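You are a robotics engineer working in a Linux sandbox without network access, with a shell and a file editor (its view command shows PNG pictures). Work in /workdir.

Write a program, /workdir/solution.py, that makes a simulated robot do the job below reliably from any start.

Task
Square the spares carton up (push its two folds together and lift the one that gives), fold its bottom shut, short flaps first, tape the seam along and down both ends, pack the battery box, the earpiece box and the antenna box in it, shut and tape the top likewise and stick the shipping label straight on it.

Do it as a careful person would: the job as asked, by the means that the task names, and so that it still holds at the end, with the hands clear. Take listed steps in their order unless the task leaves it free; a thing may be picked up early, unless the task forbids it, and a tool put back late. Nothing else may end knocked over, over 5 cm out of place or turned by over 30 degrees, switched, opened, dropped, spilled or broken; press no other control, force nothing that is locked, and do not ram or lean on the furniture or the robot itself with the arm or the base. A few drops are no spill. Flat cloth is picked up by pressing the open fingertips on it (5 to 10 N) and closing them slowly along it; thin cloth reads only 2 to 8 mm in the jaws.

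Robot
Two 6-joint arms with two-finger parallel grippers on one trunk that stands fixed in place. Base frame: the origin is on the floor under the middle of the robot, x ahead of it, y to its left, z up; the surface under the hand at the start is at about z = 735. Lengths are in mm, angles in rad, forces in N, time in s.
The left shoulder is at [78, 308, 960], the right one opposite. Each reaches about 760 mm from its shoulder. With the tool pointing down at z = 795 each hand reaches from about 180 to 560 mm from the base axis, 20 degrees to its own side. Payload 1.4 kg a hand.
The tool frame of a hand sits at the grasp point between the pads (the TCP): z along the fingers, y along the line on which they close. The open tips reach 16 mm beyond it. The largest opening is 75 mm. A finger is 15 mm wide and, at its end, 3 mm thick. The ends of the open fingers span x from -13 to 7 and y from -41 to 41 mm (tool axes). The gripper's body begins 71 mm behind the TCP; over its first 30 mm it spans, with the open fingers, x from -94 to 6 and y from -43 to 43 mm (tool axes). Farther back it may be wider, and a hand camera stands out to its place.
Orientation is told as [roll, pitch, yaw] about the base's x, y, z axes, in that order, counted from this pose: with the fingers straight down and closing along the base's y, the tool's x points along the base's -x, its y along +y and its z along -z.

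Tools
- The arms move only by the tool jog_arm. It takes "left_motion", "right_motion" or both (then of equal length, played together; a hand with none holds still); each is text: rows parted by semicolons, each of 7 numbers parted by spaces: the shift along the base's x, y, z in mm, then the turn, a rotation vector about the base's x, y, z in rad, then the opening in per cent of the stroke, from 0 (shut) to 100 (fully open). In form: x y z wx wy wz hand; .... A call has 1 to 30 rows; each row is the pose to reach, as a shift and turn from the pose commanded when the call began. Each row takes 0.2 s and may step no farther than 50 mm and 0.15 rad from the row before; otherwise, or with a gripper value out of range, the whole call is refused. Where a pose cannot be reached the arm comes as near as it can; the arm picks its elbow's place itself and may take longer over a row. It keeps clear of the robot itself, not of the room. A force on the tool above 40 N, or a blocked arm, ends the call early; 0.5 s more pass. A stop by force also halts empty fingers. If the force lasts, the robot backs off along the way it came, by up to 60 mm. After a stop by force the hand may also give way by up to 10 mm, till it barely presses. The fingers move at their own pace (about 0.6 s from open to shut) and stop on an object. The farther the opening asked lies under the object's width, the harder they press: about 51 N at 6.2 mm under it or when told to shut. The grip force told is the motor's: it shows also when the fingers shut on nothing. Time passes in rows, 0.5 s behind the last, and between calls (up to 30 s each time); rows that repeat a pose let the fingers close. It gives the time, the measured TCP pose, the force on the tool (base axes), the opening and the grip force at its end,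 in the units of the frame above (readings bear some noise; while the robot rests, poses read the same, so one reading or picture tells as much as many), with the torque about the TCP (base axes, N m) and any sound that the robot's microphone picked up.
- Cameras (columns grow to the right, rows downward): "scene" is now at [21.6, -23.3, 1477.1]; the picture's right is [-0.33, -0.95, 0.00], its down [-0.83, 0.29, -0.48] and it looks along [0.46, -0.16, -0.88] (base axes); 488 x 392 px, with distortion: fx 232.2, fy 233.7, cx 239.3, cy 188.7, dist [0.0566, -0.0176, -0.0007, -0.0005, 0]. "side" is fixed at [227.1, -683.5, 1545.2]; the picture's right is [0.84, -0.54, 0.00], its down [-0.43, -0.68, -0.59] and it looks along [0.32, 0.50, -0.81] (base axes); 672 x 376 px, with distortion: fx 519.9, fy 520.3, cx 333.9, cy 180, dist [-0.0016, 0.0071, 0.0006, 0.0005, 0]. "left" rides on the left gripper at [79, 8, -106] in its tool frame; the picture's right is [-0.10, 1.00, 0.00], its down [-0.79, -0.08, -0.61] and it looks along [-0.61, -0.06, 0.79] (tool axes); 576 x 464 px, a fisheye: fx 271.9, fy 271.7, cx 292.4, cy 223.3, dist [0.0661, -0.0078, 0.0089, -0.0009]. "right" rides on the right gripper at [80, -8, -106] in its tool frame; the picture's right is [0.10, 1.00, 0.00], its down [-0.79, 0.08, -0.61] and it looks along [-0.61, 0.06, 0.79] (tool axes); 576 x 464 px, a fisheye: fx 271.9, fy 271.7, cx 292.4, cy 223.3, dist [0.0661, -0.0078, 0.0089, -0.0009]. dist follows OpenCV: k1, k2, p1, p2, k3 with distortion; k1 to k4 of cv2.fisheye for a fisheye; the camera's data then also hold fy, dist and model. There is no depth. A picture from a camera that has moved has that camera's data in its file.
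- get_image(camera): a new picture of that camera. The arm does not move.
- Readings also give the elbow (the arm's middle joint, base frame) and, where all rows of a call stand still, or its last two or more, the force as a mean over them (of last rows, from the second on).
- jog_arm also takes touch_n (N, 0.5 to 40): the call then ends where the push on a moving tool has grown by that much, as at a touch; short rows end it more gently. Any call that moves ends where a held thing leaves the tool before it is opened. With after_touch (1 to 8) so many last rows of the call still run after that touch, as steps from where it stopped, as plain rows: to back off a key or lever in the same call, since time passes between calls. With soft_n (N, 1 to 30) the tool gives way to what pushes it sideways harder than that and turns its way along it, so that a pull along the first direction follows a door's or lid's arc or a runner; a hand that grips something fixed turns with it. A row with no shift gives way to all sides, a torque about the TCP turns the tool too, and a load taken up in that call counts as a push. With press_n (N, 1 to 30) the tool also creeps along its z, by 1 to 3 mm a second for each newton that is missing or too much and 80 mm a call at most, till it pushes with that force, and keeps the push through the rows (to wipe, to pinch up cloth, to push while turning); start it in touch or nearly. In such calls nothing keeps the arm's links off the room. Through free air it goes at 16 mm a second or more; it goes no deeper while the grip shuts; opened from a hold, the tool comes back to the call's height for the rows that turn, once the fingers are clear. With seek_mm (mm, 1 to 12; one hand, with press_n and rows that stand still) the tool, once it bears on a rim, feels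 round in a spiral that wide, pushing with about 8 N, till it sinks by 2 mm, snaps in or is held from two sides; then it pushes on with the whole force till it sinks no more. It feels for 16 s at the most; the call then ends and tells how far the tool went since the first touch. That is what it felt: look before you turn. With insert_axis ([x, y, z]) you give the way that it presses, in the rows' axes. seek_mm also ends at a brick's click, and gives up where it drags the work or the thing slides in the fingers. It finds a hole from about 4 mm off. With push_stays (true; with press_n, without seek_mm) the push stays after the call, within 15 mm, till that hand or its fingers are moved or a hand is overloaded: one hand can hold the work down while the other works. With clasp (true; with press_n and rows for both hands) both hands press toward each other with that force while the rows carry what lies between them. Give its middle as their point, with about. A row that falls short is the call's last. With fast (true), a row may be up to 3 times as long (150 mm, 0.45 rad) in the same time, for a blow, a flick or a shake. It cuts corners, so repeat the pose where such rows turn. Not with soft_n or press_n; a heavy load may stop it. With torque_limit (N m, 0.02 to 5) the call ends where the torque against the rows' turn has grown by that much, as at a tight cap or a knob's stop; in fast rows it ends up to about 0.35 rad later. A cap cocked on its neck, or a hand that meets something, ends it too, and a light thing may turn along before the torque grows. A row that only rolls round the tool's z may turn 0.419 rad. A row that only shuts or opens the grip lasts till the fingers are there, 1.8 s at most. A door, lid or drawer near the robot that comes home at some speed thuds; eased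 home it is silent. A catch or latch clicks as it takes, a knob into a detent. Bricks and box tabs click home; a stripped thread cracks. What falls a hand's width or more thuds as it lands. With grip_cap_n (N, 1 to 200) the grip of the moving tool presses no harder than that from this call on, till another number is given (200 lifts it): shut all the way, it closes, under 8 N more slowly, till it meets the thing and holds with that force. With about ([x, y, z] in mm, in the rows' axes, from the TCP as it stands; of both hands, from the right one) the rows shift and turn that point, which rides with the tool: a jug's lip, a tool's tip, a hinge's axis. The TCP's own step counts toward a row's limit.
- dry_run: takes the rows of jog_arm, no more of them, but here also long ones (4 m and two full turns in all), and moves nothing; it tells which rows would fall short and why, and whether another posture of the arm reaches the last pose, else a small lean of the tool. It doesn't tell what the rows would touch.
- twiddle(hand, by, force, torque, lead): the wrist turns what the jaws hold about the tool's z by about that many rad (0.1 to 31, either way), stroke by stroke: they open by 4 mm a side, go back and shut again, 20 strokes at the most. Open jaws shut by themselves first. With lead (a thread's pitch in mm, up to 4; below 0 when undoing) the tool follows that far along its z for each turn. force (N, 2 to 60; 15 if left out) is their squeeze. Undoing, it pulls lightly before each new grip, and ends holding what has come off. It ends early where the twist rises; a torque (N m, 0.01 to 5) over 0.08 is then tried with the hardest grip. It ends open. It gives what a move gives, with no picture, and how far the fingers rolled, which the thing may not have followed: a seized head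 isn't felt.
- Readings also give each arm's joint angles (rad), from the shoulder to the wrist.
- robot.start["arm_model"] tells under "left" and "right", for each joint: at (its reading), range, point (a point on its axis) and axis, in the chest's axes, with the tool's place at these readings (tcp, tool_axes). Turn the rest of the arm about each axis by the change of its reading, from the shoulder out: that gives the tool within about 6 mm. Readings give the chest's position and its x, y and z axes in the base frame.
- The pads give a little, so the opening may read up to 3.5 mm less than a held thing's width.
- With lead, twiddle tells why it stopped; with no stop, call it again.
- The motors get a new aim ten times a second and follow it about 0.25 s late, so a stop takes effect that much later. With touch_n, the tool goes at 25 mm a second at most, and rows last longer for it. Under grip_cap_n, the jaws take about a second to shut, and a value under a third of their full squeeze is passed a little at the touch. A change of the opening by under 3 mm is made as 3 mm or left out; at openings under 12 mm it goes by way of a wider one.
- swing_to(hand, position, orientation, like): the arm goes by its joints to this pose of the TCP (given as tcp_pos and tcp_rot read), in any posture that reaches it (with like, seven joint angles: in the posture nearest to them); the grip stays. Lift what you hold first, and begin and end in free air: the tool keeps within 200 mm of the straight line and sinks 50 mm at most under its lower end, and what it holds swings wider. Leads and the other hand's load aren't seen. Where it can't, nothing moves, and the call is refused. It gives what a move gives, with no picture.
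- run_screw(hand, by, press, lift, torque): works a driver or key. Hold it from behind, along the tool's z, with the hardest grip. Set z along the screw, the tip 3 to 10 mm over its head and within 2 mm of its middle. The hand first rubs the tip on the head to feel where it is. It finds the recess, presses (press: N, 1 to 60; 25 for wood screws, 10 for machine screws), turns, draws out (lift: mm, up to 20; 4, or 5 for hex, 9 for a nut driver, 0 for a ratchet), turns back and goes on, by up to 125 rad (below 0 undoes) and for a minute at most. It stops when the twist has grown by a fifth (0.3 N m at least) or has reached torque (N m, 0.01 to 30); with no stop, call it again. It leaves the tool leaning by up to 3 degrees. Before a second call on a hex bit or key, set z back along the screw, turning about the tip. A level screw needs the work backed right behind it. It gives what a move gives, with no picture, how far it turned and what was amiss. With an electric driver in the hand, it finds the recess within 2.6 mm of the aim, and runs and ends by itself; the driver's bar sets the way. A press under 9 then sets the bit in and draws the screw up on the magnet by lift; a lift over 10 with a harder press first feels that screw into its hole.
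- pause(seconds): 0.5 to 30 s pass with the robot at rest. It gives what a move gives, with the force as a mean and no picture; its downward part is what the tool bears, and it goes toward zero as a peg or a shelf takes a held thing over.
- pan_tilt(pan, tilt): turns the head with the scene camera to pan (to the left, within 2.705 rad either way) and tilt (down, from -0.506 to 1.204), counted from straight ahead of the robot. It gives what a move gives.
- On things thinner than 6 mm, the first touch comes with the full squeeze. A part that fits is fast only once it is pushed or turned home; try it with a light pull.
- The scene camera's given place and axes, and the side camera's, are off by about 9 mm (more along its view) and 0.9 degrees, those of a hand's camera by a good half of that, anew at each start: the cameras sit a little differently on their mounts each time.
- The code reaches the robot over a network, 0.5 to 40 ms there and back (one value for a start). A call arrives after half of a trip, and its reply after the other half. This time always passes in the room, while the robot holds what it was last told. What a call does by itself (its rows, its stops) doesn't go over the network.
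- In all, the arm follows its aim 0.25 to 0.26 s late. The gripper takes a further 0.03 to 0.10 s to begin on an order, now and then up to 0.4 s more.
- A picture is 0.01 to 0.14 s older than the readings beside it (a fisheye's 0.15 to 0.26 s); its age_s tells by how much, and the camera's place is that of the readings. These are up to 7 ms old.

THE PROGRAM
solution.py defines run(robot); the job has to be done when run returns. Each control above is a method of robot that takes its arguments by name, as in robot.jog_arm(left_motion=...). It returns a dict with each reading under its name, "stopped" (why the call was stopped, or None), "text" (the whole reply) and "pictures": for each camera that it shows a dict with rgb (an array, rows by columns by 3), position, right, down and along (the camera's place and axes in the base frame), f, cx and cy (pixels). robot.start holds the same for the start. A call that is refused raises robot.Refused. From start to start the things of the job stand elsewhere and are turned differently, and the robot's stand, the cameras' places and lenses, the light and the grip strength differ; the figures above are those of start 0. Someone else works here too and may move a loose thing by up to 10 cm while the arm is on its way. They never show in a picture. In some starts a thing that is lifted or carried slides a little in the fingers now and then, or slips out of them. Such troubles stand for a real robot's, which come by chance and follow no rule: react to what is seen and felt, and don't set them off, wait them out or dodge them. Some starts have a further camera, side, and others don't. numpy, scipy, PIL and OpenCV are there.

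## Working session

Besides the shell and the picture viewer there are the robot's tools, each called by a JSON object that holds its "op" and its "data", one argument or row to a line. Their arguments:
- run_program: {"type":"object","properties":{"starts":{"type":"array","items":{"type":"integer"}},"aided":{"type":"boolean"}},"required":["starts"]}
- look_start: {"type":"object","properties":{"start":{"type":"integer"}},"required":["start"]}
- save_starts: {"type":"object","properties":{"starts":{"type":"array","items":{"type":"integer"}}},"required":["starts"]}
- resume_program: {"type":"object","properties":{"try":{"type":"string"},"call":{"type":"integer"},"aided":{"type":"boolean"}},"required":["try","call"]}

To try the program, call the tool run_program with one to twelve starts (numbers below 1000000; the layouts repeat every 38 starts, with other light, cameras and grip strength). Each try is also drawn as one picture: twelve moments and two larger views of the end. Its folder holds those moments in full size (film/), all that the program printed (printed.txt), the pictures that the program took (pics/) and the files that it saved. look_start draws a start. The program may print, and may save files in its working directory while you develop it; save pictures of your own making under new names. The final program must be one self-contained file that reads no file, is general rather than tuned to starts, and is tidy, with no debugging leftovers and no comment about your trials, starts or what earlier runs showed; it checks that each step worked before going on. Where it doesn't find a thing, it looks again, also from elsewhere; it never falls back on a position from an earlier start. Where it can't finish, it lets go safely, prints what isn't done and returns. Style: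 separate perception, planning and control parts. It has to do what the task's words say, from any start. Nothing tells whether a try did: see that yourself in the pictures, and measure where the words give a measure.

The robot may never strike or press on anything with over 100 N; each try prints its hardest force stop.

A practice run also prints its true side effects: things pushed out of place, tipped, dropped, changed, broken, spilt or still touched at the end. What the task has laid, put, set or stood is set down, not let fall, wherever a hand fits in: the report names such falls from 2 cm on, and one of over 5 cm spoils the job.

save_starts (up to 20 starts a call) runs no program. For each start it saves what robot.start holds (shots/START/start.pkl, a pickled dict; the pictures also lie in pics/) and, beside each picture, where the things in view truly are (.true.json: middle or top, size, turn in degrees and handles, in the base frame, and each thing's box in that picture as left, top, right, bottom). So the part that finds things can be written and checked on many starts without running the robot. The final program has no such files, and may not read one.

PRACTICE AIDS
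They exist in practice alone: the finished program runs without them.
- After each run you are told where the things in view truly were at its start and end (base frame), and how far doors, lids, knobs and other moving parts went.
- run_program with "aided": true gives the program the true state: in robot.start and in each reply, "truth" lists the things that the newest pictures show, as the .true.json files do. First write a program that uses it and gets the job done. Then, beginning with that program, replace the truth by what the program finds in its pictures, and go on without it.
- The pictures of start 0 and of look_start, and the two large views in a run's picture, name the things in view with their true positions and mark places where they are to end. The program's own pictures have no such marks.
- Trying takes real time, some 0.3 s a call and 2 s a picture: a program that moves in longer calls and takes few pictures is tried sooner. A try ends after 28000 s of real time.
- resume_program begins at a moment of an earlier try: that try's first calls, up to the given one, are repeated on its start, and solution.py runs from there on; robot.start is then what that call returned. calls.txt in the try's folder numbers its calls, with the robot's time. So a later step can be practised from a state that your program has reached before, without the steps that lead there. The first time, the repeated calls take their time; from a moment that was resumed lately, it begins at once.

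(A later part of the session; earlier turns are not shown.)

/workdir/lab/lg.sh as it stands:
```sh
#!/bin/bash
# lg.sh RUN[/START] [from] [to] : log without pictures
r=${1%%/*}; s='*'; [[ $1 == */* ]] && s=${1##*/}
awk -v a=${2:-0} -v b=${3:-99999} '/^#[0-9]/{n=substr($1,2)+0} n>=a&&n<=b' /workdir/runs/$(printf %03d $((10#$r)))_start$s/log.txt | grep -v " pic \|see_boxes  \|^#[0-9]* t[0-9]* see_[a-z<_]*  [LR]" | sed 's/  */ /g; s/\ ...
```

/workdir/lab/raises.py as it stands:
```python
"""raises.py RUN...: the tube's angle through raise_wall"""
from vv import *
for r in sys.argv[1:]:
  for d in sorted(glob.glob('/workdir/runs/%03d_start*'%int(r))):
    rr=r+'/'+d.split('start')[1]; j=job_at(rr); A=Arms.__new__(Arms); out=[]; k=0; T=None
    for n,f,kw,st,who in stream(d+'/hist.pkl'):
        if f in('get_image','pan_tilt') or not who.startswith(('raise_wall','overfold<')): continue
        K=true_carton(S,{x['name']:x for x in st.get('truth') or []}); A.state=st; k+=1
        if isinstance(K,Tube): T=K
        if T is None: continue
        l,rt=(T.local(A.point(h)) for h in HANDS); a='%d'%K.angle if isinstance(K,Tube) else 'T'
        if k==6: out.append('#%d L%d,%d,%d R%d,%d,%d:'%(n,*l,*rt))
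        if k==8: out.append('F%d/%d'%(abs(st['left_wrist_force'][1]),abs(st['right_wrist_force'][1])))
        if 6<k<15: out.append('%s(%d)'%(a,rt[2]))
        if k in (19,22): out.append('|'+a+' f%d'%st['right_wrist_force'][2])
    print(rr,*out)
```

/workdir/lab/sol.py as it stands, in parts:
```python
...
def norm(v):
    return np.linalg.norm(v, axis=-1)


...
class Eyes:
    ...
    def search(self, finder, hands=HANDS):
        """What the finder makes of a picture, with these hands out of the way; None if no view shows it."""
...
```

```bash
cd /workdir && export OMP_NUM_THREADS=1 PYTHONPATH=$PYTHONPATH:lab:tmp; W=150 lab/lg.sh 104/18 155 180;  W=150 lab/lg.sh 104/34 164 199; python3 lab/raises.py 102 | cut -c1-130;  python3 lab/raises.py 103 | cut -c1-130
```

```text
#155 t223 push_folds L[443 -125 746] F[0 2 4] R[448 -455 901] F[-4 -1 2] | 455 -270 -89.0 <70.2
#156 t225 push_folds L[443 -125 746] F[-1 2 3] R[444 -405 904] F[2 -3 0] | 454 -270 -89.0 <88.2
#157 t226 overfold L[449 -120 732] F[2 0 2] | 451 -265 -88.0 <86.0
#158 t229 overfold R[438 -327 878] F[2 -2 0] | 450 -265 -89.0 <119.9
#159 t250 overfold pause 
#160 t254 overfold L[432 -6 937] F[1 -1 -2] | 444 -258 -86.0 <116.7
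#161 t255 overfold R[435 -292 852] F[-1 -1 1] | 443 -243 -86.0 <130.1
#162 t281 overfold pause 
#163 t285 overfold R[446 -452 893] F[-3 3 0] | 444 -241 -86.0 <83.6
#164 t286 overfold R[446 -481 943] F[-4 4 -2] 
== 2 square the carton up @164 t286 cpu33 real341
 SEE carton 446 -241 -86.0 <85.1 | true 444 -241 -86.0 <83.6
== 3 stand the carton on end @167 t290 cpu34 real345
 SEE carton 446 -241 -86.0 <85.2 | true 444 -241 -86.0 <83.6
#169 t296 stand_up L[317 -102 897] F[1 0 2] w52.6 
#170 t299 stand_up L[345 -158 890] F[0 0 1] w18.6 | 445 -240 -86.0 <71.9
#171 t301 stand_up L[348 -158 908] F[0 0 -1] 
!! Trouble: the flap is not between the fingers.
#172 t302 let_go L[347 -158 908] F[1 0 0] 
#173 t303 free L[329 -118 921] F[0 -2 -1] 
#174 t305 free L[322 -104 982] F[0 -1 -2] 
#175 t311 free L[323 367 992] F[-2 -1 -3] 
== 3 stand the carton on end @175 t311 cpu36 real359
 SEE carton 446 -241 -86.4 <73.3 | true 445 -240 -86.0 <71.9
#177 t315 stand_up L[318 -102 898] F[0 0 2] w52.9 
#178 t318 stand_up L[346 -157 890] F[0 2 1] w18.9 
#179 t320 stand_up L[348 -157 908] F[0 -1 -1] 
!! Trouble: the flap is not between the fingers.
#180 t320 let_go L[348 -157 908] F[0 -1 0] 
#164 t219 push_folds L[414 -98 758] F[0 3 2] R[394 -404 902] F[0 -2 0] | 430 -220 -94.0 <70.2
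#165 t220 push_folds L[414 -98 758] F[0 3 3] R[395 -357 907] F[5 -3 1] | 429 -221 -95.0 <86.4
#166 t222 overfold L[412 -91 756] F[0 3 3] | 429 -219 -95.0 <85.6
#167 t225 overfold R[397 -279 884] F[0 -1 1] | 428 -219 -95.0 <118.5
#168 t245 overfold pause 
#169 t249 overfold L[416 26 956] F[-1 -1 -1] | 425 -207 -94.0 <113.4
#170 t251 overfold R[397 -243 855] F[0 -1 3] | 425 -193 -95.0 <127.4
#171 t276 overfold pause 
#172 t281 overfold R[392 -403 894] F[-1 2 -1] | 427 -188 -95.0 <78.4
#173 t282 overfold R[391 -433 942] F[-5 4 -3] 
== 2 square the carton up @173 t282 cpu38 real343
 SEE carton 424 -184 -95.5 <79.9 | true 427 -188 -95.0 <78.4
#177 t290 raise_wall L[433 -43 821] F[-2 1 1] 
#178 t291 raise_wall R[402 -380 963] F[2 -1 2] 
#180 t293 raise_wall L[428 -45 756] F[-1 2 4] R[402 -372 900] F[0 -1 0] 
#181 t294 raise_wall L[428 -69 758] F[-2 5 3] R[401 -344 899] F[1 -1 -1] | 426 -191 -95.0 <80.4
#182 t295 raise_wall L[429 -66 756] F[-4 2 6] R[401 -351 898] F[-2 1 0] | 426 -191 -95.0 <78.7
#183 t296 raise_wall L[428 -67 755] F[-6 3 8] R[402 -350 898] F[2 -2 1] 
#184 t297 push_folds L[429 -68 758] F[2 1 1] R[401 -355 902] F[-5 2 -2] | 426 -191 -95.0 <78.6
#185 t299 push_folds L[429 -68 757] F[2 0 1] R[405 -316 907] F[5 -1 0] | 426 -191 -95.0 <91.7
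#186 t300 overfold L[427 -61 755] F[1 0 1] | 426 -191 -95.0 <91.5
#187 t303 overfold R[409 -243 883] F[0 -2 5] | 425 -192 -96.0 <121.2
#188 t324 overfold pause | 425 -192 -96.0 <121.1
#189 t328 overfold L[439 61 954] F[1 -2 0] | 425 -191 -95.0 <120.6
#190 t329 overfold R[411 -212 859] F[-4 -3 6] | 426 -189 -96.0 <135.0
#191 t355 overfold pause | 426 -188 -96.0 <135.0
#192 t359 overfold R[401 -368 893] F[-1 1 -1] | 426 -188 -96.0 <94.1
#193 t360 overfold R[398 -397 941] F[0 1 -2] 
== 2 square the carton up @193 t360 cpu39 real415
 SEE carton 425 -181 -95.6 <93.5 | true 426 -188 -96.0 <94.1
== 3 stand the carton on end @196 t364 cpu40 real418
 SEE carton 425 -181 -95.7 <93.4 | true 426 -188 -96.0 <94.1
#198 t372 stand_up L[260 -90 936] F[0 1 4] w52.8 
#199 t375 stand_up L[302 -153 930] F[0 2 0] w18.6 
102/12
102/13 #220 L-122,-1,0 R282,5,0: 3(3) F24/23 5(8) 8(18) 15(36) 21(55) 29(78) 40(104) 55(133) |121 f2 |135 f2
102/14 #126 L-120,-2,1 R286,0,0: 2(2) F24/23 5(10) 8(20) 13(33) 21(57) 31(83) 41(108) 55(134) |121 f1 |135 f2
102/15 #147 L-118,0,4 R284,2,0: 2(2) F24/20 4(7) 8(18) 13(34) 22(57) 31(82) 42(109) 55(132) |121 f1 |135 f4
102/16 #140 L-149,0,61 R311,5,67: 2(0) F5/1 2(0) 2(0) 2(0) 2(2) 4(8) 8(19) 14(35) |71 f0 |121 f0
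102/17 #126 L-116,0,1 R287,-1,-3: 4(2) F26/21 6(9) 10(20) 15(34) 22(56) 31(79) 43(107) 55(131) |119 f1 |135 f2
102/19 #126 L-118,-21,0 R284,-14,0: 3(3) F24/23 5(9) 8(19) 14(36) 22(57) 30(80) 41(106) 54(132) |120 f1 |135 f3
102/20
102/21 #138 L-115,-1,0 R288,2,0: 3(4) F24/24 5(8) 9(21) 14(34) 21(54) 30(80) 41(105) 55(133) |121 f1 |135 f3
102/22 #126 L-117,-14,-2 R288,-8,-1: 3(3) F24/22 5(9) 10(21) 14(35) 23(59) 30(80) 42(107) 55(132) |120 f1 |135 f3
102/23 #126 L-119,-13,-2 R283,-7,1: 2(3) F23/23 4(8) 8(20) 14(37) 21(57) 30(82) 41(109) 53(132) |121 f2 |135 f4
102/25 #126 L-124,-1,-1 R288,1,1: 2(3) F25/25 5(10) 8(20) 14(36) 21(57) 30(81) 42(109) 54(134) |121 f2 |135 f4
103/13 #165 L-119,0,-1 R284,2,0: 3(2) F23/23 4(7) 9(20) 14(35) 21(55) 30(80) 42(108) 53(132) |120 f0 |135 f2
103/24 #144 L-121,-25,-1 R286,-14,-1: 3(2) F26/22 5(9) 9(20) 14(34) 22(56) 30(78) 41(105) 55(132) |120 f3 |135 f3
103/26 #137 L-121,-22,-2 R286,-17,3: 2(3) F24/22 4(9) 8(20) 13(36) 21(58) 30(82) 41(108) 54(134) |121 f2 |135 f2
103/28 #115 L-120,-4,-4 R286,0,0: 2(1) F23/21 5(9) 8(20) 13(35) 22(58) 30(81) 42(108) 54(133) |121 f1 |135 f2
103/29 #110 L-114,-2,0 R290,4,3: 2(3) F22/23 3(7) 7(19) 13(35) 21(59) 30(83) 41(109) 53(134) |121 f1 |135 f3
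103/30
103/31 #151 L-119,-12,-1 R284,-6,2: 3(5) F24/22 4(9) 8(22) 14(39) 21(60) 29(81) 42(110) 54(135) |121 f1 |135 f2
103/32 #126 L-114,0,-3 R285,2,-3: 4(1) F24/19 6(7) 10(19) 14(33) 22(56) 31(79) 43(107) 54(130) |119 f1 |135 f2
103/33 #162 L-119,-1,0 R285,3,-1: 4(5) F25/24 5(8) 9(19) 14(34) 21(55) 30(78) 42(107) 54(131) |119 f2 |135 f1
103/34 #155 L-120,-30,-2 R287,-21,-4: 2(2) F26/22 2(7) 2(16) 2(30) 2(56) 2(82) 2(111) 2(138) |119 f-2 |106 f1
103/35 #115 L-120,-4,0 R286,2,1: 2(2) F25/21 4(8) 8(20) 13(34) 22(58) 30(82) 42(109) 54(133) |122 f2 |135 f4
103/36 #126 L-118,-2,-2 R289,1,-3: 4(2) F25/21 6(7) 10(20) 15(34) 23(56) 31(79) 43(107) 55(131) |120 f1 |135 f1
```

```bash
cd /workdir && export OMP_NUM_THREADS=1 PYTHONPATH=$PYTHONPATH:lab:tmp; W=170 lab/lg.sh 104/2 459 536 | grep -v "^ ROLLER" | cut -c1-170; python3 lab/tapes.py 104 | cut -c1-200
```

```text
 SEE carton 482 -183 -42.9 U sk0.1 LRFB 86 97 56 53 | true 482 -185 -43.0 U sk-1.6 LRFB ? 92 53 ?
== 9 tape the top @459 t948 cpu75 real1010
 SEE carton 482 -183 -43.0 U sk0.2 LRFB 86 97 56 53 | true 482 -185 -43.0 U sk-1.6 LRFB ? 92 53 ?
 SEE gun 470 -665 16.0 | true 466 -675 15.0
#462 t953 take_gun R[422 -704 830] F[4 -7 0] w44.6 | wall [540.0, -120.0, 787.0] -43.0
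#464 t955 take_gun R[423 -705 762] F[1 -2 2] w44.6 
#465 t956 take_gun R[423 -707 761] F[-2 2 0] w21.8 
#466 t957 take_gun R[425 -704 784] F[-4 7 -4] w21.8 | 482 -185 -43.0 U sk0.0 LRFB ? ? ? ?
#467 t959 tape R[425 -704 842] F[2 -3 -5] w21.8 | wall [540.0, -120.0, 787.0] -43.0
#468 t962 hold_seam L[418 -121 920] F[-4 6 0] w74.9 | 482 -185 -43.0 U sk-1.6 LRFB 89 92 53 51
#470 t964 hold_seam L[417 -123 851] F[1 -1 10] w74.9 | 482 -185 -43.0 U sk-1.6 LRFB 90 92 80 81
#471 t965 hold_seam L[413 -119 837] F[0 1 19] w74.9 | 482 -185 -43.0 U sk-1.6 LRFB 90 92 90 90
#472 t972 sight R[573 -315 1075] F[3 -2 -4] w21.8 
#473 t976 sight R[545 -239 1080] F[6 -2 -2] w21.8 
#476 t978 move R[593 -288 988] F[-2 1 -2] w21.8 
 aim [161.5 -48. 14. ] read [163. -3. -44.] F [0. 1. -1.] true [164. 1. -39.] [14. 2. 1.] 
#477 t979 move R[587 -281 978] F[2 -1 -4] w21.8 
 aim [152.5 -48. 14. ] read [152. -4. -54.] F [-0. -0. 1.] true [154. -2. -49.] [13. 1. -0.] 
#478 t981 move R[574 -266 983] F[11 -6 -4] w21.8 {'heard': 'rip'} 
 aim [136.5 -46. 14. -6.5] read [127. -0. -49.] F [-6. -1. 1.] true [138. 3. -44.] [13. 2. -0.] rip
#480 t982 move R[573 -263 994] F[3 -4 -4] w21.8 {'heard': 'rip'} 
 aim [136.5 -36. 15. -6.5] read [126. 0. -39.] F [-6. -1. 1.] true [138. 2. -32.] [14. 1. 2.] rip
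#482 t983 move R[572 -263 1013] F[-1 -3 -7] w21.8 {'heard': 'rip'} 
 aim [136.5 -18. 15. -6.5] read [126. 0. -20.] F [-6. -1. 2.] true [136. 2. -13.] [14. 1. 1.] rip
#484 t984 move R[572 -263 1018] F[5 -4 -6] w21.8 
 aim [136.5 -14. 15. -6.5] read [126. -0. -14.] F [-6. -1. 1.] true [136. 1. -8.] [14. 1. 2.] 
#485 t987 move R[530 -234 1039] F[5 0 -1] w21.8 | 482 -185 -43.0 U sk-1.6 LRFB 91 92 90 90
 aim [119.5 17. 26. 0. 3. ] read [110. -12. 11.] F [0. 0. -2.] true [113. -9. 17.] [24. -0. 0.] 
#486 t988 move R[533 -230 1036] F[-6 -1 1] w21.8 {'heard': 'rip'} 
 aim [116.5 17. 26. 0. 7. ] read [110. -9. 14.] F [1. 3. -9.] true [116. -4. 17.] [24. -0. 0.] rip
#488 t989 move R[541 -232 1034] F[-2 0 1] w21.8 
 aim [116.5 17. 26. 0. 7. ] read [119. -4. 13.] F [1. 1. -7.] true [125. 1. 16.] [25. 0. -0.] 
#490 t991 move R[520 -232 1000] F[5 -6 -3] w21.8 {'heard': 'rip'} | 472 -185 -47.0 U sk-1.6 LRFB 91 92 90 90
 aim [90. 17. 29.5 -0.5 7.5] read [119. -43. -14.] F [-7. -0. 0.] true [138. -24. -13.] [31. -6. -1.] rip
#491 t993 move R[477 -173 992] F[9 -6 -3] w21.8 | 436 -146 -47.0 U sk-1.6 LRFB 91 92 90 90
 aim [50. 17. 35. -0.5 7.5] read [68. -36. -12.] F [-7. 0. -1.] true [138. -21. -10.] [38. -7. -3.] 
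#492 t996 run L[378 -47 872] F[-1 -1 -4] w74.9 {'heard': 'snap'} | 388 -102 -40.0 U sk-1.6 LRFB 90 92 90 90
#493 t998 run L[541 -12 909] F[-8 2 1] 
#495 t1000 move R[411 -106 970] F[2 0 -4] w21.8 | 337 -68 -36.0 U sk-1.6 LRFB 90 92 90 90
 aim [10. 17. 36.9 -0.5 7.5] read [-41. -32. -43.] F [-1. -0. -1.] true [147. -32. -43.] [30. -10. -6.] 
#496 t1001 move R[397 -92 967] F[3 0 -2] w21.8 | 326 -62 -33.0 U sk-1.6 LRFB 90 92 90 90
 aim [-35. 17. 39. -0.5 7.5] read [-53. -30. -42.] F [-1. -1. -1.] true [147. -35. -42.] [33. -10. -9.] 
#497 t1003 move R[373 -68 968] F[3 0 -3] w21.8 | 308 -54 -28.0 U sk-1.6 LRFB 90 92 90 90
 aim [-80. 17. 41.1 -0.5 7.5] read [-72. -29. -35.] F [-1. 0. -1.] true [144. -39. -34.] [38. -10. -15.] 
#498 t1006 run L[489 -81 774] F[5 -2 14] | 307 -54 -28.0 U sk-1.6 LRFB 90 92 90 90
#499 t1007 move R[355 -49 980] F[4 -8 -3] w21.8 | 306 -54 -28.0 U sk-1.6 LRFB 90 92 90 90
 aim [-112. 17. 42. 0. 6.5] read [-78. -24. -12.] F [-5. -2. 1.] true [142. -32. -11.] [45. -8. -17.] 
#500 t1010 move R[316 -5 1007] F[0 -3 0] w21.8 {'heard': 'rip'} 
 aim [-142.5 -18. 43. ] read [-130. 21. 17.] F [-1. -0. -4.] true [102. 25. 21.] [48. 5. -15.] rip
#501 t1011 move R[307 -9 1005] F[1 -1 6] w21.8 | 307 -54 -28.0 U sk-1.6 LRFB 90 92 90 90
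 aim [-139.5 -18. 43. ] read [-133. 21. 16.] F [-1. -0. -7.] true [100. 26. 21.] [48. 9. -15.] 
#502 t1012 move R[306 -58 968] F[2 -1 4] w21.8 | 306 -54 -28.0 U sk-1.6 LRFB 90 92 90 90
 aim [-136.5 -20. 43. 6.5 1.5] read [-72. -60. 5.] F [-3. -2. -6.] true [137. -66. 9.] [59. -1. -22.] 
#503 t1014 move R[327 -49 937] F[0 -4 0] w21.8 {'heard': 'snap'} | 306 -52 -28.0 U sk-1.6 LRFB 90 92 90 90
 aim [-136.5 -34. 44. 6.5 1. ] read [-65. -52. -23.] F [-1. 2. -4.] true [147. -62. -20.] [60. -4. -25.] snap
#504 t1015 move R[338 -38 934] F[0 -5 3] w21.8 
 aim [-136.5 -40. 44. 6.5 1. ] read [-67. -33. -29.] F [-0. 1. -4.] true [151. -44. -26.] [59. -2. -26.] 
#505 t1016 move R[345 -40 939] F[3 0 -4] w21.8 
 aim [-136.5 -40. 41. 6.5 1. ] read [-68. -26. -33.] F [-2. 0. -3.] true [152. -37. -30.] [56. -2. -25.] 
#506 t1016 move R[351 -44 944] F[-1 -5 -3] w21.8 
 aim [-136.5 -40. 38. 6.5 1. ] read [-70. -22. -37.] F [-1. 0. -3.] true [151. -32. -35.] [52. -1. -24.] 
#507 t1018 move R[357 -48 947] F[0 0 -4] w21.8 
 aim [-136.5 -40. 35. 6.5 1. ] read [-71. -19. -40.] F [-1. 0. -2.] true [150. -29. -39.] [48. -1. -24.] 
#508 t1018 move R[364 -53 951] F[1 0 -5] w21.8 
 aim [-136.5 -40. 32. 6.5 1. ] read [-73. -14. -44.] F [-1. -0. -2.] true [149. -24. -43.] [44. -1. -23.] 
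#509 t1019 move R[369 -58 955] F[0 0 -5] w21.8 
 aim [-136.5 -40. 29. 6.5 1. ] read [-75. -12. -46.] F [-1. 0. -1.] true [148. -21. -45.] [41. -1. -22.] 
#510 t1020 move R[377 -64 961] F[0 0 -8] w21.8 
 aim [-136.5 -40. 26. 6.5 1. ] read [-77. -8. -47.] F [-2. -2. 1.] true [145. -16. -46.] [37. -1. -21.] 
#511 t1022 move R[344 -23 968] F[11 -8 -5] w21.8 {'heard': 'rip'} | 306 -52 -28.0 U sk-1.7 LRFB 90 92 90 90
 aim [-161.5 -36. 35. ] read [-99. 1. -22.] F [-13. -5. 2.] true [143. 16. -19.] [48. 5. -16.] rip
#512 t1024 run L[535 -74 872] F[-1 -1 -2] | 290 -2 -8.0 U sk-1.7 LRFB 90 92 90 90
#513 t1028 run L[322 368 1003] F[-3 0 -2] | 290 -2 -7.0 U sk-1.7 LRFB 90 92 90 90
#514 t1030 move R[297 25 1034] F[2 3 -5] w21.8 | 284 11 -2.0 U sk-1.7 LRFB 90 92 90 90
 aim [-171.5 50. 35. ] read [-194. 20. 25.] F [-1. -2. 2.] true [95. -24. 25.] [37. 7. -36.] 
#515 t1030 put_gun_back R[298 26 1057] F[0 -1 -7] w21.8 
#516 t1038 put_gun_back R[432 -685 835] F[-5 8 -5] w21.8 {'heard': 'snap'} | 281 12 -2.0 U sk-1.7 LRFB 90 92 90 90
#517 t1039 put_gun_back R[425 -707 817] F[-3 5 -4] w21.8 
#518 t1040 put_gun R[424 -706 788] F[-4 8 -3] w21.8 
#519 t1041 put_gun R[432 -711 778] F[0 1 -2] w21.8 
#520 t1044 put_gun R[423 -704 810] F[1 -1 -1] w44.9 
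== 9 tape the top @520 t1044 cpu79 real1175
!! Trouble: the carton was not found.
== 9 tape the top @534 t1061 cpu81 real1197
104/0 #239 B climb 15mm 5° -2/-52 -2/-51 0/-48 -1/-32 -2/-8 | top -17..4 | down 1mm 0° -6/-23 0/-37 4/-53 2/-55  snap38 
104/0 #487 U climb 2mm 0° -1/-40 -1/-30 1/-10 1/-7 | top -22..2 | down 0mm 0° -7/-21 -4/-39 -2/-46 -1/-45  snap38 
104/15 #251 B climb 1mm 0° 0/-52 -2/-33 -1/-14 0/-6 | top -17..1 | down 1mm 1° -8/-27 -1/-39 3/-54 4/-57  snap38 
104/15 #488 U climb 1mm 0° 0/-43 2/-37 0/-14 1/-10 | top -11..4 | down 1mm 0° -5/-26 1/-40 5/-44 6/-46  snap38 
104/2 #221 B climb 1mm 0° 0/-57 0/-36 1/-12 1/-7 | top -23..4 | down 4mm 1° 0/-19 3/-35 5/-51 4/-54  snap38 
104/2 #475 U climb 219mm 15° 3/-44 2/-32 2/-13 1/-8 | top -39..1 | down 70mm 26° -66/9 -62/-20 -44/-26 -37/-30  snap44 
104/24 #228 B climb 1mm 0° 1/-53 0/-35 3/-10 3/-5 | top -11..4 | down 1mm 1° -5/-20 0/-33 3/-49 6/-54  snap38 
104/24 #459 U climb 0mm 0° 1/-49 3/-40 3/-20 4/-15 | top -12..6 | down 0mm 0° 1/-22 6/-36 7/-41 7/-41  snap15 snap41 
104/26 #232 B climb 12mm 4° -10/-53 -9/-49 -4/-48 -3/-34 -3/-13 | top -26..1 | down 1mm 0° -4/-19 -1/-35 2/-52 2/-53  snap41 
104/26 #483 U climb 0mm 0° 2/-40 1/-28 -1/-12 -1/-7 | top -19..3 | down 0mm 0° -4/-21 0/-36 1/-43 3/-44  snap38 
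104/28 #210 B climb 1mm -1° 1/-53 3/-32 3/-13 4/-6 | top -23..2 | down 3mm 1° -11/-21 -7/-35 -3/-51 -1/-56  snap38 
104/28 #457 U climb 2mm 0° -1/-37 -4/-32 -4/-14 -4/-8 | top -21..2 | down 2mm 0° -8/-19 -5/-36 -5/-42 -4/-43  snap41 
104/3 #252 B climb 1mm 0° 6/-54 8/-40 11/-16 11/-9 | top -17..5 | down 1mm 0° -7/-20 -2/-36 -1/-50 1/-53  snap41 
104/3 #509 U climb 2mm 0° 2/-42 2/-34 1/-17 -1/-11 | top -30..1 | down 3mm 0° -9/-19 -7/-37 -5/-42 -5/-41  snap38 
104/31 #229 B climb 2mm -1° 8/-59 7/-38 8/-19 8/-14 | top -18..3 | down 3mm 0° -7/-21 -4/-35 -1/-51 -2/-55  snap26 snap38 
104/31 #291 B climb 2mm -2° 4/-52 3/-35 6/-16 | top -16..3 | down 2mm 1° -3/-19 -2/-36 -2/-54 1/-56  snap26 snap41 
104/31 #350 B climb 2mm -1° 17/-52 15/-34 16/-16 | top -17..2 | down 2mm 0° -8/-20 -4/-33 -1/-53 0/-55  snap26 snap38 
104/31 #410 B climb 3mm -3° 8/-59 9/-41 11/-20 12/-10 | top -15..2 | down 1mm 1° -10/-19 -8/-36 -4/-55 0/-56  snap38 
104/31 #650 U climb 1mm 0° 1/-47 0/-39 -3/-22 -2/-15 | top -19..1 | down 1mm 0° -5/-21 -2/-35 -2/-41 -1/-44  snap14 snap41 
104/34 #270 B climb 1mm 0° 2/-51 -1/-35 0/-8 | top -19..7 | down 1mm 0° -7/-24 -2/-37 -1/-54 0/-55  snap41 
104/34 #507 U climb 0mm 0° 1/-37 1/-26 1/-9 1/-4 | top -19..3 | down 1mm 0° -9/-23 -5/-36 -4/-41 -4/-42  snap41 
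104/37 #199 B climb 1mm 0° 0/-59 -3/-42 -2/-21 -1/-15 | top -15..1 | down 1mm 0° -6/-21 -1/-34 -1/-52 1/-55  snap41 
```

```bash
cd /workdir && export OMP_NUM_THREADS=1 PYTHONPATH=$PYTHONPATH:lab:tmp; cat lab/ups.py; for r in 102 103 104; do python3 lab/ups.py $r; done | cut -c1-170; grep -n "def patch" -A30 lab/extras.py | cut -c1-220
```

```text
"""ups.py RUN..: per taping, the climb: true along/across/up, lean, sounds"""
import sys,re,glob
num=lambda s:[float(x) for x in re.findall(r'-?\d+\.?\d*',s)]
for r in sys.argv[1:]:
  for d in sorted(glob.glob('/workdir/runs/%03d_start*'%int(r))):
    out=None
    for l in open(d+'/log.txt'):
        if l.startswith('== '): step=l.split()[1]
        if 'ROLLER' in l: out=[]
        elif l.startswith('      aim') and out is not None:
            b=[num(x) for x in re.findall(r'\[[^\]]*\]',l)]
            if len(b)<5: continue
            a=b[0]+[0,0]; s=''.join(w[0].upper() for w in re.findall('snap|rip',l))
            if a[0]<100 and out: print(d[14:].replace('_start','/'),step,*out); out=None
            elif a[3]<-3: out.append('%d,%d,%d F%d%s'%(*b[3],-b[2][0],s))
            elif a[4]>2: out.append('|%d%s'%(b[3][0],s))
102/12 5 136,-1,-51 F6 137,2,-33 F6R 136,3,-13 F6 |101R |101R
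102/12 9 136,3,-38 F6R 137,0,-33 F6R 137,0,-14 F7R |102 |102R
102/13 5 136,-2,-45 F6 137,-6,-31 F6R 134,-3,-8 F6R |97RR |102
102/14 5 138,0,-52 F6 136,0,-36 F6R 135,1,-16 F6R |102R |102R
102/14 9 136,-1,-40 F6R 135,-5,-35 F7R 137,-2,-13 F7R |100R |100
102/16 5 137,0,-50 F6 137,1,-30 F6R 135,0,-9 F6 |101R |105R
102/16 9 137,-1,-38 F6R 138,-4,-31 F7R 136,-4,-13 F7R |98 |102R
102/17 5 137,0,-51 F6 135,3,-33 F6R 134,3,-10 F6 |106R |107R
102/17 9 136,3,-42 F6R 138,0,-37 F7 137,-1,-17 F7R |107R |106
102/19 5 138,1,-53 F6 135,0,-34 F6R 134,-2,-15 F6R |104RR |106
102/19 9 136,-1,-43 F6R 138,-2,-36 F7 136,-4,-16 F7R |107R |107
102/20 5 136,-2,-49 F6 136,-5,-34 F6R 136,-4,-26 F6 135,-2,-9 F6R |102R |104R
102/20 9 136,-4,-36 F6R 136,-3,-28 F7R 136,-2,-11 F7R |99R |103
102/21 5 136,-3,-46 F6 139,-4,-32 F6R 136,-2,-9 F6R |100R |100R
102/21 9 137,1,-39 F6R 137,-1,-30 F7R 137,-2,-8 F7R |99 |103R
102/22 5 136,-13,-52 F5 136,-7,-51 F5 137,-5,-47 F5R 136,-3,-32 F5R 136,-3,-8 F5R |99R |101
102/22 9 136,0,-38 F6R 136,-2,-30 F6R 137,-3,-14 F7R |105R |104
102/23 5 138,-1,-62 F6 136,2,-41 F6 136,2,-22 F6R |110R |111
102/23 9 138,5,-55 F6R 137,1,-48 F6 135,0,-29 F6SR |120R |115
102/25 5 135,-11,-48 F6 136,-9,-48 F5 137,-6,-47 F5 136,-2,-33 F6R 137,0,-8 F6R |102 |103R
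102/25 9 136,0,-35 F6R 138,1,-27 F6 138,1,-10 F7R |103R |107
103/13 5 136,0,-52 F6 137,-12,-36 F6R 135,-5,-27 F5R 136,-2,-11 F5R |103R |104
103/13 9 136,0,-40 F6R 135,2,-26 F6R 137,1,-10 F7R |100R |105
103/24 5 137,1,-59 F6 138,-1,-40 F6R 135,1,-16 F6 |109R |109
103/24 9 137,1,-39 F6R 137,2,-28 F7R 137,2,-10 F7R |102 |106R |113
103/28 5 137,1,-52 F6 136,1,-32 F6R 135,3,-9 F6R |102RR |103
103/28 9 137,0,-40 F6R 138,-1,-33 F6R 136,-1,-13 F6R |101 |104R
103/29 5 137,3,-58 F6 137,3,-39 F6 135,3,-19 F6R |110R |110
103/29 9 138,5,-44 F6R 136,2,-37 F7 136,1,-17 F7R |109R |107
103/30 5 138,-2,-40 F6R 136,-6,-29 F7 136,-7,-4 F6R 134,-4,-1 F6 |91R |98R
103/30 9 137,1,-32 F7R 137,3,-23 F7 136,3,-4 F7R |96R |98R
103/31 5 139,3,-59 F6 138,7,-38 F6 135,6,-18 F6R |104 |106SR |110
103/31 5 139,-1,-57 F5 137,-1,-40 F6 134,-2,-19 F6R |106SR |105
103/31 5 140,16,-58 F6 138,15,-39 F6 136,15,-18 F6 |105R |103
103/31 5 141,10,-58 F6 138,5,-38 F6 135,6,-19 F6R |102SR |103
103/31 5 138,0,-60 F5 137,2,-41 F6 136,2,-23 F6R |106SR |107
103/31 5 139,16,-59 F6 138,14,-38 F6 135,12,-17 F6R |102 |105SR
103/31 5 138,7,-56 F5 138,6,-41 F6 135,5,-18 F6R |106SR |106
103/31 5 140,0,-58 F5 136,2,-37 F6 135,4,-17 F6R |101 |102SR |109
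103/31 5 138,13,-57 F5 138,12,-36 F6 136,11,-17 F5R |104SR |105
103/31 5 138,6,-55 F6 138,7,-37 F6 136,9,-15 F5R |106 |107SR
103/31 5 140,-2,-54 F5 138,0,-38 F6 135,4,-17 F5R |105R |104 |110
103/31 9 136,1,-44 F6R 137,1,-38 F6 137,2,-19 F6R |106R |107
103/32 5 136,0,-43 F6R 136,0,-29 F6 135,0,-6 F6R |92R |95R
103/32 9 137,-1,-40 F6R 137,-3,-34 F7R 136,-6,-16 F7 137,-4,-12 F7R |95 |97R
103/33 5 137,-1,-47 F6 136,-4,-33 F6R 136,0,-27 F6 134,2,-4 F6R |98R |100R
103/33 9 138,1,-36 F6R 137,2,-25 F7R 137,4,-8 F7R |102R |102 |107
103/35 5 137,-3,-54 F6 136,-2,-35 F6R 134,-2,-15 F6 |104R |103R
103/35 9 138,-3,-44 F6R 137,-6,-35 F6 137,-5,-17 F6R |105R |105
103/36 5 135,-10,-50 F6 138,-8,-50 F5 136,-2,-49 F6 137,2,-30 F6R 137,2,-9 F6R |98R |102
103/36 9 136,1,-33 F6R 137,0,-25 F7 136,-1,-9 F7R |100R |108
104/0 5 135,-2,-52 F6 135,-2,-51 F6 138,0,-48 F5 136,-1,-32 F6R 137,-2,-8 F5R |106 |107R |114
104/0 9 138,-1,-40 F6R 137,-1,-30 F7R 137,1,-10 F7R 137,1,-7 F7 |108 |109R |117
104/15 5 138,0,-52 F6 136,-2,-33 F6R 135,-1,-14 F6 134,0,-6 F6 |107R |106R
104/15 9 137,0,-43 F6R 135,2,-37 F7 135,0,-14 F6R 136,1,-10 F6 |111 |111R
104/2 5 138,0,-57 F6 138,0,-36 F6R 135,1,-12 F5R 135,1,-7 F5 |113R |115R
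104/2 9 138,3,-44 F6R 138,2,-32 F6R 136,2,-13 F6R 136,1,-8 F6 |113 |116R |125
104/24 5 136,1,-53 F6 137,0,-35 F6R 135,3,-10 F6 135,3,-5 F5 |109R |110R
104/24 9 136,1,-49 F6R 136,3,-40 F6SR 137,3,-20 F6R 136,4,-15 F6 |117 |118R
104/26 5 136,-10,-53 F6 138,-9,-49 F5 136,-4,-48 F5 136,-3,-34 F6R 137,-3,-13 F6R 135,-3,-5 F5 |106 |108R
104/26 9 136,2,-40 F6R 136,1,-28 F6R 135,-1,-12 F7R 137,-1,-7 F7 |108R |110
104/28 5 136,1,-53 F6 136,3,-32 F6R 135,3,-13 F6R 134,4,-6 F6 |108RR |110
104/28 9 138,-1,-37 F6R 136,-4,-32 F7R 137,-4,-14 F7R 136,-4,-8 F7 |101R |107R
104/3 5 139,6,-54 F5 138,8,-40 F6 137,11,-16 F6R 134,11,-9 F6 |108 |109R
104/3 9 136,2,-42 F6R 136,2,-34 F7R 135,1,-17 F7 135,-1,-11 F7R |108 |109R
104/31 5 139,8,-59 F5 137,7,-38 F6 135,8,-19 F6R 134,8,-14 F6 |110SR |108 |114
104/31 5 139,4,-52 F5 136,3,-35 F5 134,6,-16 F5R |112SR |113
104/31 5 137,17,-52 F5 136,15,-34 F5 135,16,-16 F5R |113SR |114
104/31 5 138,8,-59 F5 136,9,-41 F6 135,11,-20 F6R 134,12,-10 F5R |109R |109
104/31 9 138,1,-47 F6RSR 137,0,-39 F7 134,-3,-22 F7R 136,-2,-15 F7 |113R |113
104/34 5 137,2,-51 F6 137,-1,-35 F6R 137,0,-8 F6 |107RR |108
104/34 9 137,1,-37 F6R 138,1,-26 F7R 136,1,-9 F7R 138,1,-4 F7 |101R |107
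104/37 5 135,0,-59 F6 137,-3,-42 F6R 136,-2,-21 F6R 137,-1,-15 F6 |109R |109R
3:def patch(S,spy,job,log):
4-    fr=S.find_roller
5-    def find_roller(picture,expected,axes):
6-        seen=fr(picture,expected,axes); K=true_carton(S,spy.T)
7-        if isinstance(K,S.Carton): log('   ROLLER read',K.local(expected),'seen',None if seen is None else K.local(seen),'true',*(gun_pose(S,spy.T,K) or []))
8-        return seen
9-    S.find_roller=find_roller
10-    ts=S.taped_share
11-    def ts2(*a):
12-        r=ts(*a); log('   TAPED',a[2],r); return r
13-    S.taped_share=ts2
14-    ins=S.is_inside
15-    def ins2(P,K,name):
16-        r=ins(P,K,name); t=spy.T.get(name); l=t and K.local(np.array(t['centre'])); true=bool(t and (abs(l[:2])<[115,85]).all())
17-        log('   INSIDE' if r==true else '!! INSIDE WRONG',name,r,l,t and (round(S.wrapped(t['yaw']-K.yaw,180)),t['tilt'])); return r
18-    S.is_inside=ins2
19-    fit=S.fit_arm
20-    def fit2(h,views,flat):
21-        r=fit(h,views,flat)
22-        if r: log('   FLAW',h,len(views),np.degrees(r[0].angles),r[0].shift,r[1][0])
23-        return r
24-    S.fit_arm=fit2
25-    move=S.Taping.move
26-    def move2(s,*a,**k):
27-        r=move(s,*a,**k)
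28-        if PICS: job.eyes.picture()
29-        K=true_carton(S,spy.T); g=gun_pose(S,spy.T,K if isinstance(K,S.Carton) else s.carton)
30-        log('      aim',np.array(a[-1]),'read',s.roller().round(),'F',(s.arms.force('right')@s.carton.R).round(),'true',*([x.round() for x in g] if g else []),r); return r
31-    S.Taping.move=move2
32-def fine(S,spy,log,who,cam=None):
33-    """split the go calls of a Job method into one call an aim"""
```

```bash
cd /workdir && export OMP_NUM_THREADS=1 PYTHONPATH=$PYTHONPATH:lab:tmp; cat > tmp/zerr.py <<'EOF'
import sys,re,glob,numpy as np
np.set_printoptions(precision=2,suppress=True,linewidth=200)
num=lambda s:[float(x) for x in re.findall(r'-?\d+\.?\d*',s)]
rows=[]
for d in sorted(glob.glob('/workdir/runs/*_start*')):
    if int(d[14:17])<97: continue
    o=None
    for l in open(d+'/log.txt'):
        if l.startswith('== '): step=l.split()[1]
        if 'hold_seam' in l and 'L[' in l: lz=num(re.search(r'L\[[^\]]*\]',l)[0])[2]
        if 'ROLLER' in l:
            b=[np.array(num(x)) for x in re.findall(r'\[[^\]]*\]',l)]
            o=dict(id=d[14:].replace('_start','/')+':'+step,step=step,sight=b,lz=lz) if len(b)>=3 else None
        elif l.startswith('      aim') and o is not None:
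            b=[np.array(num(x)) for x in re.findall(r'\[[^\]]*\]',l)]
            if len(b)<5: continue
            a=list(b[0])+[0,0]
            if a[3]<-3: o['last']=b; o.setdefault('first',b)
            elif a[4]>2 and 'last' in o: o['land']=b; rows.append(o); o=None
seen=set(); R=[]
for o in rows:
    if o['id'] in seen: continue
    seen.add(o['id']); R.append(o)
if __name__=='__main__':
  for o in R[-34:]:
    s=o['sight']; print('%-9s'%o['id'],'seen-read',(s[1]-s[0]).round(),'true-read',(s[2]-s[0]).round(),'| wall read',o['last'][1],'err',o['last'][3]-o['last'][1],'| land read',o['land'][1],'err',o['land'][3]-o['land'][1],o['lz'])
  y=np.array([(o['last'][3]-o['last'][1])[2] for o in R]); print(len(y),y.mean(),y.std())
  F=dict(below=[(o['sight'][1]-o['sight'][0])[2] for o in R],wall=[o['last'][1][0] for o in R],first=[o['first'][1][0] for o in R],step=[o['step']=='9' for o in R],land=[o['land'][1][2] for o in R],lz=[o['lz']-(836 if o['step']=='9' else 920) for o in R],st=[(o['sight'][2]-o['sight'][0])[2] for o in R])
  for ks in (['step'],['below','step'],['below','wall','step'],['below','first','step'],['below','wall','lz','step'],['land','step'],['st','step']):
    X=np.c_[np.array([F[k] for k in ks],float).T,np.ones(len(y))]; c=np.linalg.lstsq(X,y,rcond=None)[0]; r=y-X@c; print(ks,c,r.std().round(2),np.abs(r).max().round(1))
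EOF
python3 tmp/zerr.py | sed 's/  */ /g; s/\. / /g; s/\.\]/]/g'
```

```text
103/28:9 seen-read [ 2 -3 1] true-read [-2 -3 8] | wall read [132 -3 -21] err [4 2 8] | land read [104 -8 9] err [-3 4 8] 855.0
103/29:5 seen-read [-4 -9 -4] true-read [-16 -10 1] | wall read [126 -2 -20] err [9 5 1] | land read [112 -6 17] err [-2 6 1] 924.0
103/29:9 seen-read [-2 -6 -1] true-read [-10 -8 4] | wall read [133 -3 -19] err [3 4 2] | land read [111 -0 14] err [-2 5 3] 840.0
103/30:5 seen-read [1 2 2] true-read [-15 -3 15] | wall read [130 -2 -16] err [ 4 -2 15] | land read [103 -8 4] err [-12 2 14] 923.0
103/30:9 seen-read [1 4 1] true-read [-11 3 15] | wall read [138 -1 -19] err [-2 4 15] | land read [105 -10 4] err [-9 3 14] 841.0
103/31:5 seen-read [ -3 -10 -3] true-read [ -7 -11 1] | wall read [120 -1 -21] err [15 7 3] | land read [107 -7 16] err [-3 2 2] 936.0
103/31:9 seen-read [-3 7 -3] true-read [-4 8 1] | wall read [134 -1 -20] err [3 3 1] | land read [111 -5 16] err [-5 5 1] 852.0
103/32:5 seen-read [ 1 10 2] true-read [-13 4 14] | wall read [127 -3 -20] err [ 8 3 14] | land read [104 -13 5] err [-12 4 13] 921.0
103/32:9 seen-read [-3 22 -3] true-read [-14 18 7] | wall read [136 -5 -20] err [1 1 8] | land read [103 -3 11] err [-8 1 7] 839.0
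103/33:5 seen-read [ 1 -3 1] true-read [-8 -5 11] | wall read [126 -1 -16] err [ 8 3 12] | land read [103 -6 7] err [-5 4 11] 930.0
103/33:9 seen-read [ 0 -5 -0] true-read [-6 -5 9] | wall read [135 0 -19] err [ 2 4 11] | land read [107 -9 8] err [-5 4 9] 846.0
103/35:5 seen-read [-1 0 -2] true-read [-7 -4 6] | wall read [127 -2 -20] err [7 0 5] | land read [108 -9 11] err [-4 3 7] 933.0
103/35:9 seen-read [-2 -2 -1] true-read [-8 -6 6] | wall read [132 -4 -21] err [ 5 -1 4] | land read [109 -4 12] err [-4 1 5] 850.0
103/36:5 seen-read [ 3 13 3] true-read [-9 13 10] | wall read [135 -0 -19] err [ 2 2 10] | land read [103 -3 9] err [-5 3 9] 919.0
103/36:9 seen-read [-0 4 0] true-read [-12 1 11] | wall read [134 -1 -21] err [ 2 0 12] | land read [104 -12 7] err [-4 -1 11] 835.0
104/0:5 seen-read [ 1 -4 1] true-read [-2 -5 8] | wall read [132 -3 -16] err [5 1 8] | land read [109 -8 9] err [-3 4 8] 942.0
104/0:9 seen-read [0 1 0] true-read [-3 -1 9] | wall read [132 -1 -16] err [5 2 9] | land read [110 -9 9] err [-2 0 8] 858.0
104/15:5 seen-read [-1 -1 -2] true-read [-13 -6 7] | wall read [126 -1 -13] err [8 1 7] | land read [110 -5 12] err [-3 3 6] 934.0
104/15:9 seen-read [0 0 0] true-read [-7 -3 5] | wall read [130 -3 -15] err [6 4 5] | land read [113 -3 13] err [-2 4 4] 851.0
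104/2:5 seen-read [ 3 -5 3] true-read [ 6 -4 7] | wall read [120 -3 -13] err [15 4 6] | land read [108 -6 11] err [5 5 6] 920.0
104/2:9 seen-read [ 4 -5 4] true-read [ 5 -4 6] | wall read [126 -0 -14] err [10 1 6] | land read [110 -12 11] err [3 3 6] 837.0
104/24:5 seen-read [ 3 -5 3] true-read [-1 -4 8] | wall read [120 -2 -14] err [15 5 9] | land read [107 -8 9] err [2 6 9] 920.0
104/24:9 seen-read [ 4 -3 4] true-read [ 0 -2 6] | wall read [126 -1 -16] err [10 5 1] | land read [114 -4 16] err [3 5 1] 837.0
104/26:5 seen-read [ 1 -4 1] true-read [-3 -4 8] | wall read [132 -2 -12] err [ 3 -1 7] | land read [108 -4 9] err [-2 0 9] 933.0
104/26:9 seen-read [ 2 -7 1] true-read [-2 -5 9] | wall read [132 -1 -15] err [5 0 8] | land read [110 -9 9] err [-2 2 9] 849.0
104/28:5 seen-read [ 1 -3 2] true-read [-1 -3 8] | wall read [121 -0 -14] err [13 4 8] | land read [110 -9 9] err [-2 5 8] 939.0
104/28:9 seen-read [ 1 -5 1] true-read [-3 -5 9] | wall read [132 -4 -18] err [ 4 0 10] | land read [106 -9 8] err [-5 3 9] 855.0
104/3:5 seen-read [ 0 -10 0] true-read [-6 -8 4] | wall read [120 0 -14] err [14 11 5] | land read [111 -7 14] err [-3 5 4] 934.0
104/3:9 seen-read [-2 -8 -1] true-read [-7 -6 4] | wall read [134 -3 -15] err [1 2 4] | land read [112 -5 14] err [-4 1 4] 849.0
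104/31:5 seen-read [-1 -5 -2] true-read [-2 -6 2] | wall read [118 -1 -17] err [16 9 3] | land read [112 -10 16] err [-2 4 1] 936.0
104/31:9 seen-read [-3 -6 -3] true-read [-5 -7 2] | wall read [132 -2 -16] err [4 0 1] | land read [115 -4 16] err [-2 3 1] 852.0
104/34:5 seen-read [ 1 10 2] true-read [-1 12 10] | wall read [123 -3 -17] err [14 3 9] | land read [108 -6 10] err [-1 5 8] 940.0
104/34:9 seen-read [ 0 -2 0] true-read [-1 -3 9] | wall read [136 -2 -15] err [ 2 3 11] | land read [109 -10 8] err [-8 2 9] 855.0
104/37:5 seen-read [-4 2 -4] true-read [-10 -2 0] | wall read [127 -2 -15] err [10 1 0] | land read [112 -5 17] err [-3 2 0] 916.0
86 7.058139534883721 3.7240720747240266
['step'] [-0.91 7.46] 3.7 12.6
['below', 'step'] [ 0.98 -0.59 6.9 ] 3.24 10.9
['below', 'wall', 'step'] [ 0.94 0.37 -3.29 -38.86] 2.92 8.7
['below', 'first', 'step'] [ 1.24 0.44 -1.97 -49.62] 2.79 8.1
['below', 'wall', 'lz', 'step'] [ 0.93 0.37 -0.05 -3.23 -39.01] 2.89 8.5
['land', 'step'] [-1.06 -0.41 18.67] 1.05 2.7
['st', 'step'] [ 1.04 -0.67 -0.04] 1.35 6.2
```

```bash
cd /workdir && export OMP_NUM_THREADS=1 PYTHONPATH=$PYTHONPATH:lab:tmp; cat lab/laytest.py | cut -c1-250; cat lab/lays.py | cut -c1-250; cat > tmp/terr.py <<'EOF'
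import sys,re,glob,numpy as np,collections
num=lambda s:[float(x) for x in re.findall(r'-?\d+\.?\d*',s)]
E=collections.defaultdict(list)
for d in sorted(glob.glob('/workdir/runs/*_start*')):
    if int(d[14:17])<int(sys.argv[1]) or d.endswith('104_start2'): continue
    for l in open(d+'/log.txt'):
        if l.startswith('      aim'):
            b=[np.array(num(x)) for x in re.findall(r'\[[^\]]*\]',l)]
            E[tuple(b[0].tolist())].append(b[1]-[b[0][0],-2.5,b[0][1]])
for k,v in E.items():
    v=np.array(v); print(k,len(v),v.min(0).round(),v.max(0).round(),np.linalg.norm(v,axis=1).max().round())
EOF
python3 tmp/terr.py 104 | sed 's/\.0//g; s/\. / /g; s/  */ /g'
```

```text
import sys,time; sys.path.insert(0,'/workdir/lab')
from lays import *
L=get(); ch=S.choose; got=[]
def choose(c,f):
    b=ch(c,f); v=list(f(b)); got.append('%s%d:%.2f'%(f.__name__[:4],np.argmin(v),min(v)) if min(v)<0.35 else ''); return b
S.choose=choose
for i in [int(a) for a in sys.argv[1:]] or range(38):
  l=L[i]; t=time.time(); got.clear(); Y=S.Layout(l['table'],l['leaflet'].blocks()+l['feeder'].blocks(),l['gun'],l['flat'])
  print(i,'%.0fs'%(time.time()-t),'%d %d'%(l['table'].x,l['table'].y),'2spots' if Y.aside!=Y.ready else '',*filter(None,got),flush=True)
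"""full layouts of the 38 starts, as far as known"""
import sys; sys.path.insert(0,'/workdir/lab')
from vv import *
from lay import layout
class U(pickle.Unpickler):
    def find_class(s,m,n): return getattr(S,n) if m in('things','planning','geometry') else super().find_class(m,n)
def get():
    L=U(open('/workdir/dev/lays.pkl','rb')).load()
    for i in L: L[i]['known']=any('red tape gun' in layout(j) for j in (i,i+38))
    for d in sorted(glob.glob('/workdir/runs/0[89]*_start*')+glob.glob('/workdir/runs/1*_start*')):
        i=int(d.split('start')[1])%38
        if os.path.exists(d+'/eye.pkl'):
            for e in stream(d+'/eye.pkl'):
                if e['n']>40: break
                if e['who'].startswith('see_box') and 'survey' not in e['who'] and 'gun' in e['things'] and e['n']<19:
                    t=e['things']; L[i].update(gun=t['gun'],flat=t['carton'],table=t['table'],known=True,**({'leaflet':t['leaflet']} if 'leaflet' in t else {})); break
    return L
(161.5, -60, 14) 12 [-0 -8 -2.] [2 6 6.] 9
(152.5, -60, 14) 12 [-0 -6 -5.] [2 8 3.] 8
(136.5, -58, 14, -6.5) 16 [-16 -4 -4.] [-2 10 4.] 19
(136.5, -36, 15, -6.5) 20 [-18 -8 -9.] [-0 8 0.] 20
(136.5, -18, 15, -6.5) 20 [-20 -6 -4.] [-0 8 2.] 21
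(119.5, 17, 26, 0, 3) 20 [-14 -8 -9.] [-4 -0 0.] 17
(116.5, 17, 26, 0, 7) 23 [-8 -8 -3.] [ 0 2 -2.] 10
(90, 17, 29.5, -0.5, 7.5) 20 [ 0 -4 -4.] [ 8 6 -2.] 9
(50, 17, 35, -0.5, 7.5) 20 [ 0 -2 -5.] [ 4 2 -2.] 6
(10, 17, 36.9, -0.5, 7.5) 20 [-2 -2 -5.] [ 2 2 -1.] 5
(-35, 17, 39, -0.5, 7.5) 20 [-1 -0 -5.] [ 3 2 -1.] 5
(-80, 17, 41.1, -0.5, 7.5) 20 [-1 -2 -6.] [3 2 0.] 6
(-112, 17, 42, 0, 6.5) 20 [ 4 -4 -5.] [ 8 -2 0.] 9
(-128, 17, 42, 0, 6.5) 20 [-14 -28 -43.] [ 5 -2 -5.] 53
(-142.5, -18, 43) 20 [-4 6 1.] [ 2 10 5.] 12
(-139.5, -18, 43) 20 [-2 0 -3.] [2 4 1.] 5
(-136.5, -20, 43, 6.5, 1.5) 20 [ 6 -12 -4.] [12 -6 2.] 17
(-136.5, -34, 44, 6.5, 1) 20 [ 6 -6 -3.] [12 -4 1.] 14
(-136.5, -52, 44, 6.5, 1) 12 [ 6 -6 -2.] [12 -2 2.] 12
(-136.5, -52, 41, 6.5, 1) 12 [ 8 -4 -3.] [12 -0 -1.] 12
(-136.5, -52, 38, 6.5, 1) 7 [ 8 -2 -3.] [12 0 -1.] 12
(-161.5, -48, 35) 12 [-0 6 -1.] [ 4 10 4.] 11
(-171.5, 50, 35) 20 [-2 4 -1.] [2 8 4.] 8
(161.5, -48, 14) 8 [-0 -2 3.] [2 0 6.] 6
(152.5, -48, 14) 8 [-2 -2 -6.] [ 0 0 -4.] 6
(136.5, -46, 14, -6.5) 8 [-10 -0 -4.] [-2 4 0.] 11
(136.5, -14, 15, -6.5) 16 [-18 -2 -4.] [-0 4 3.] 19
(-136.5, -40, 44, 6.5, 1) 8 [ 4 -6 -2.] [10 -2 1.] 11
(-136.5, -40, 41, 6.5, 1) 8 [ 6 -4 -3.] [10 -0 -1.] 11
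(-136.5, -40, 38, 6.5, 1) 4 [ 8 -4 -2.] [10 -0 0.] 10
(-161.5, -36, 35) 8 [-0 6 1.] [ 2 12 3.] 12
(-140, 17, 42, 0, 6.5) 2 [-11 -18 -34.] [ -4 -12 -32.] 40
```

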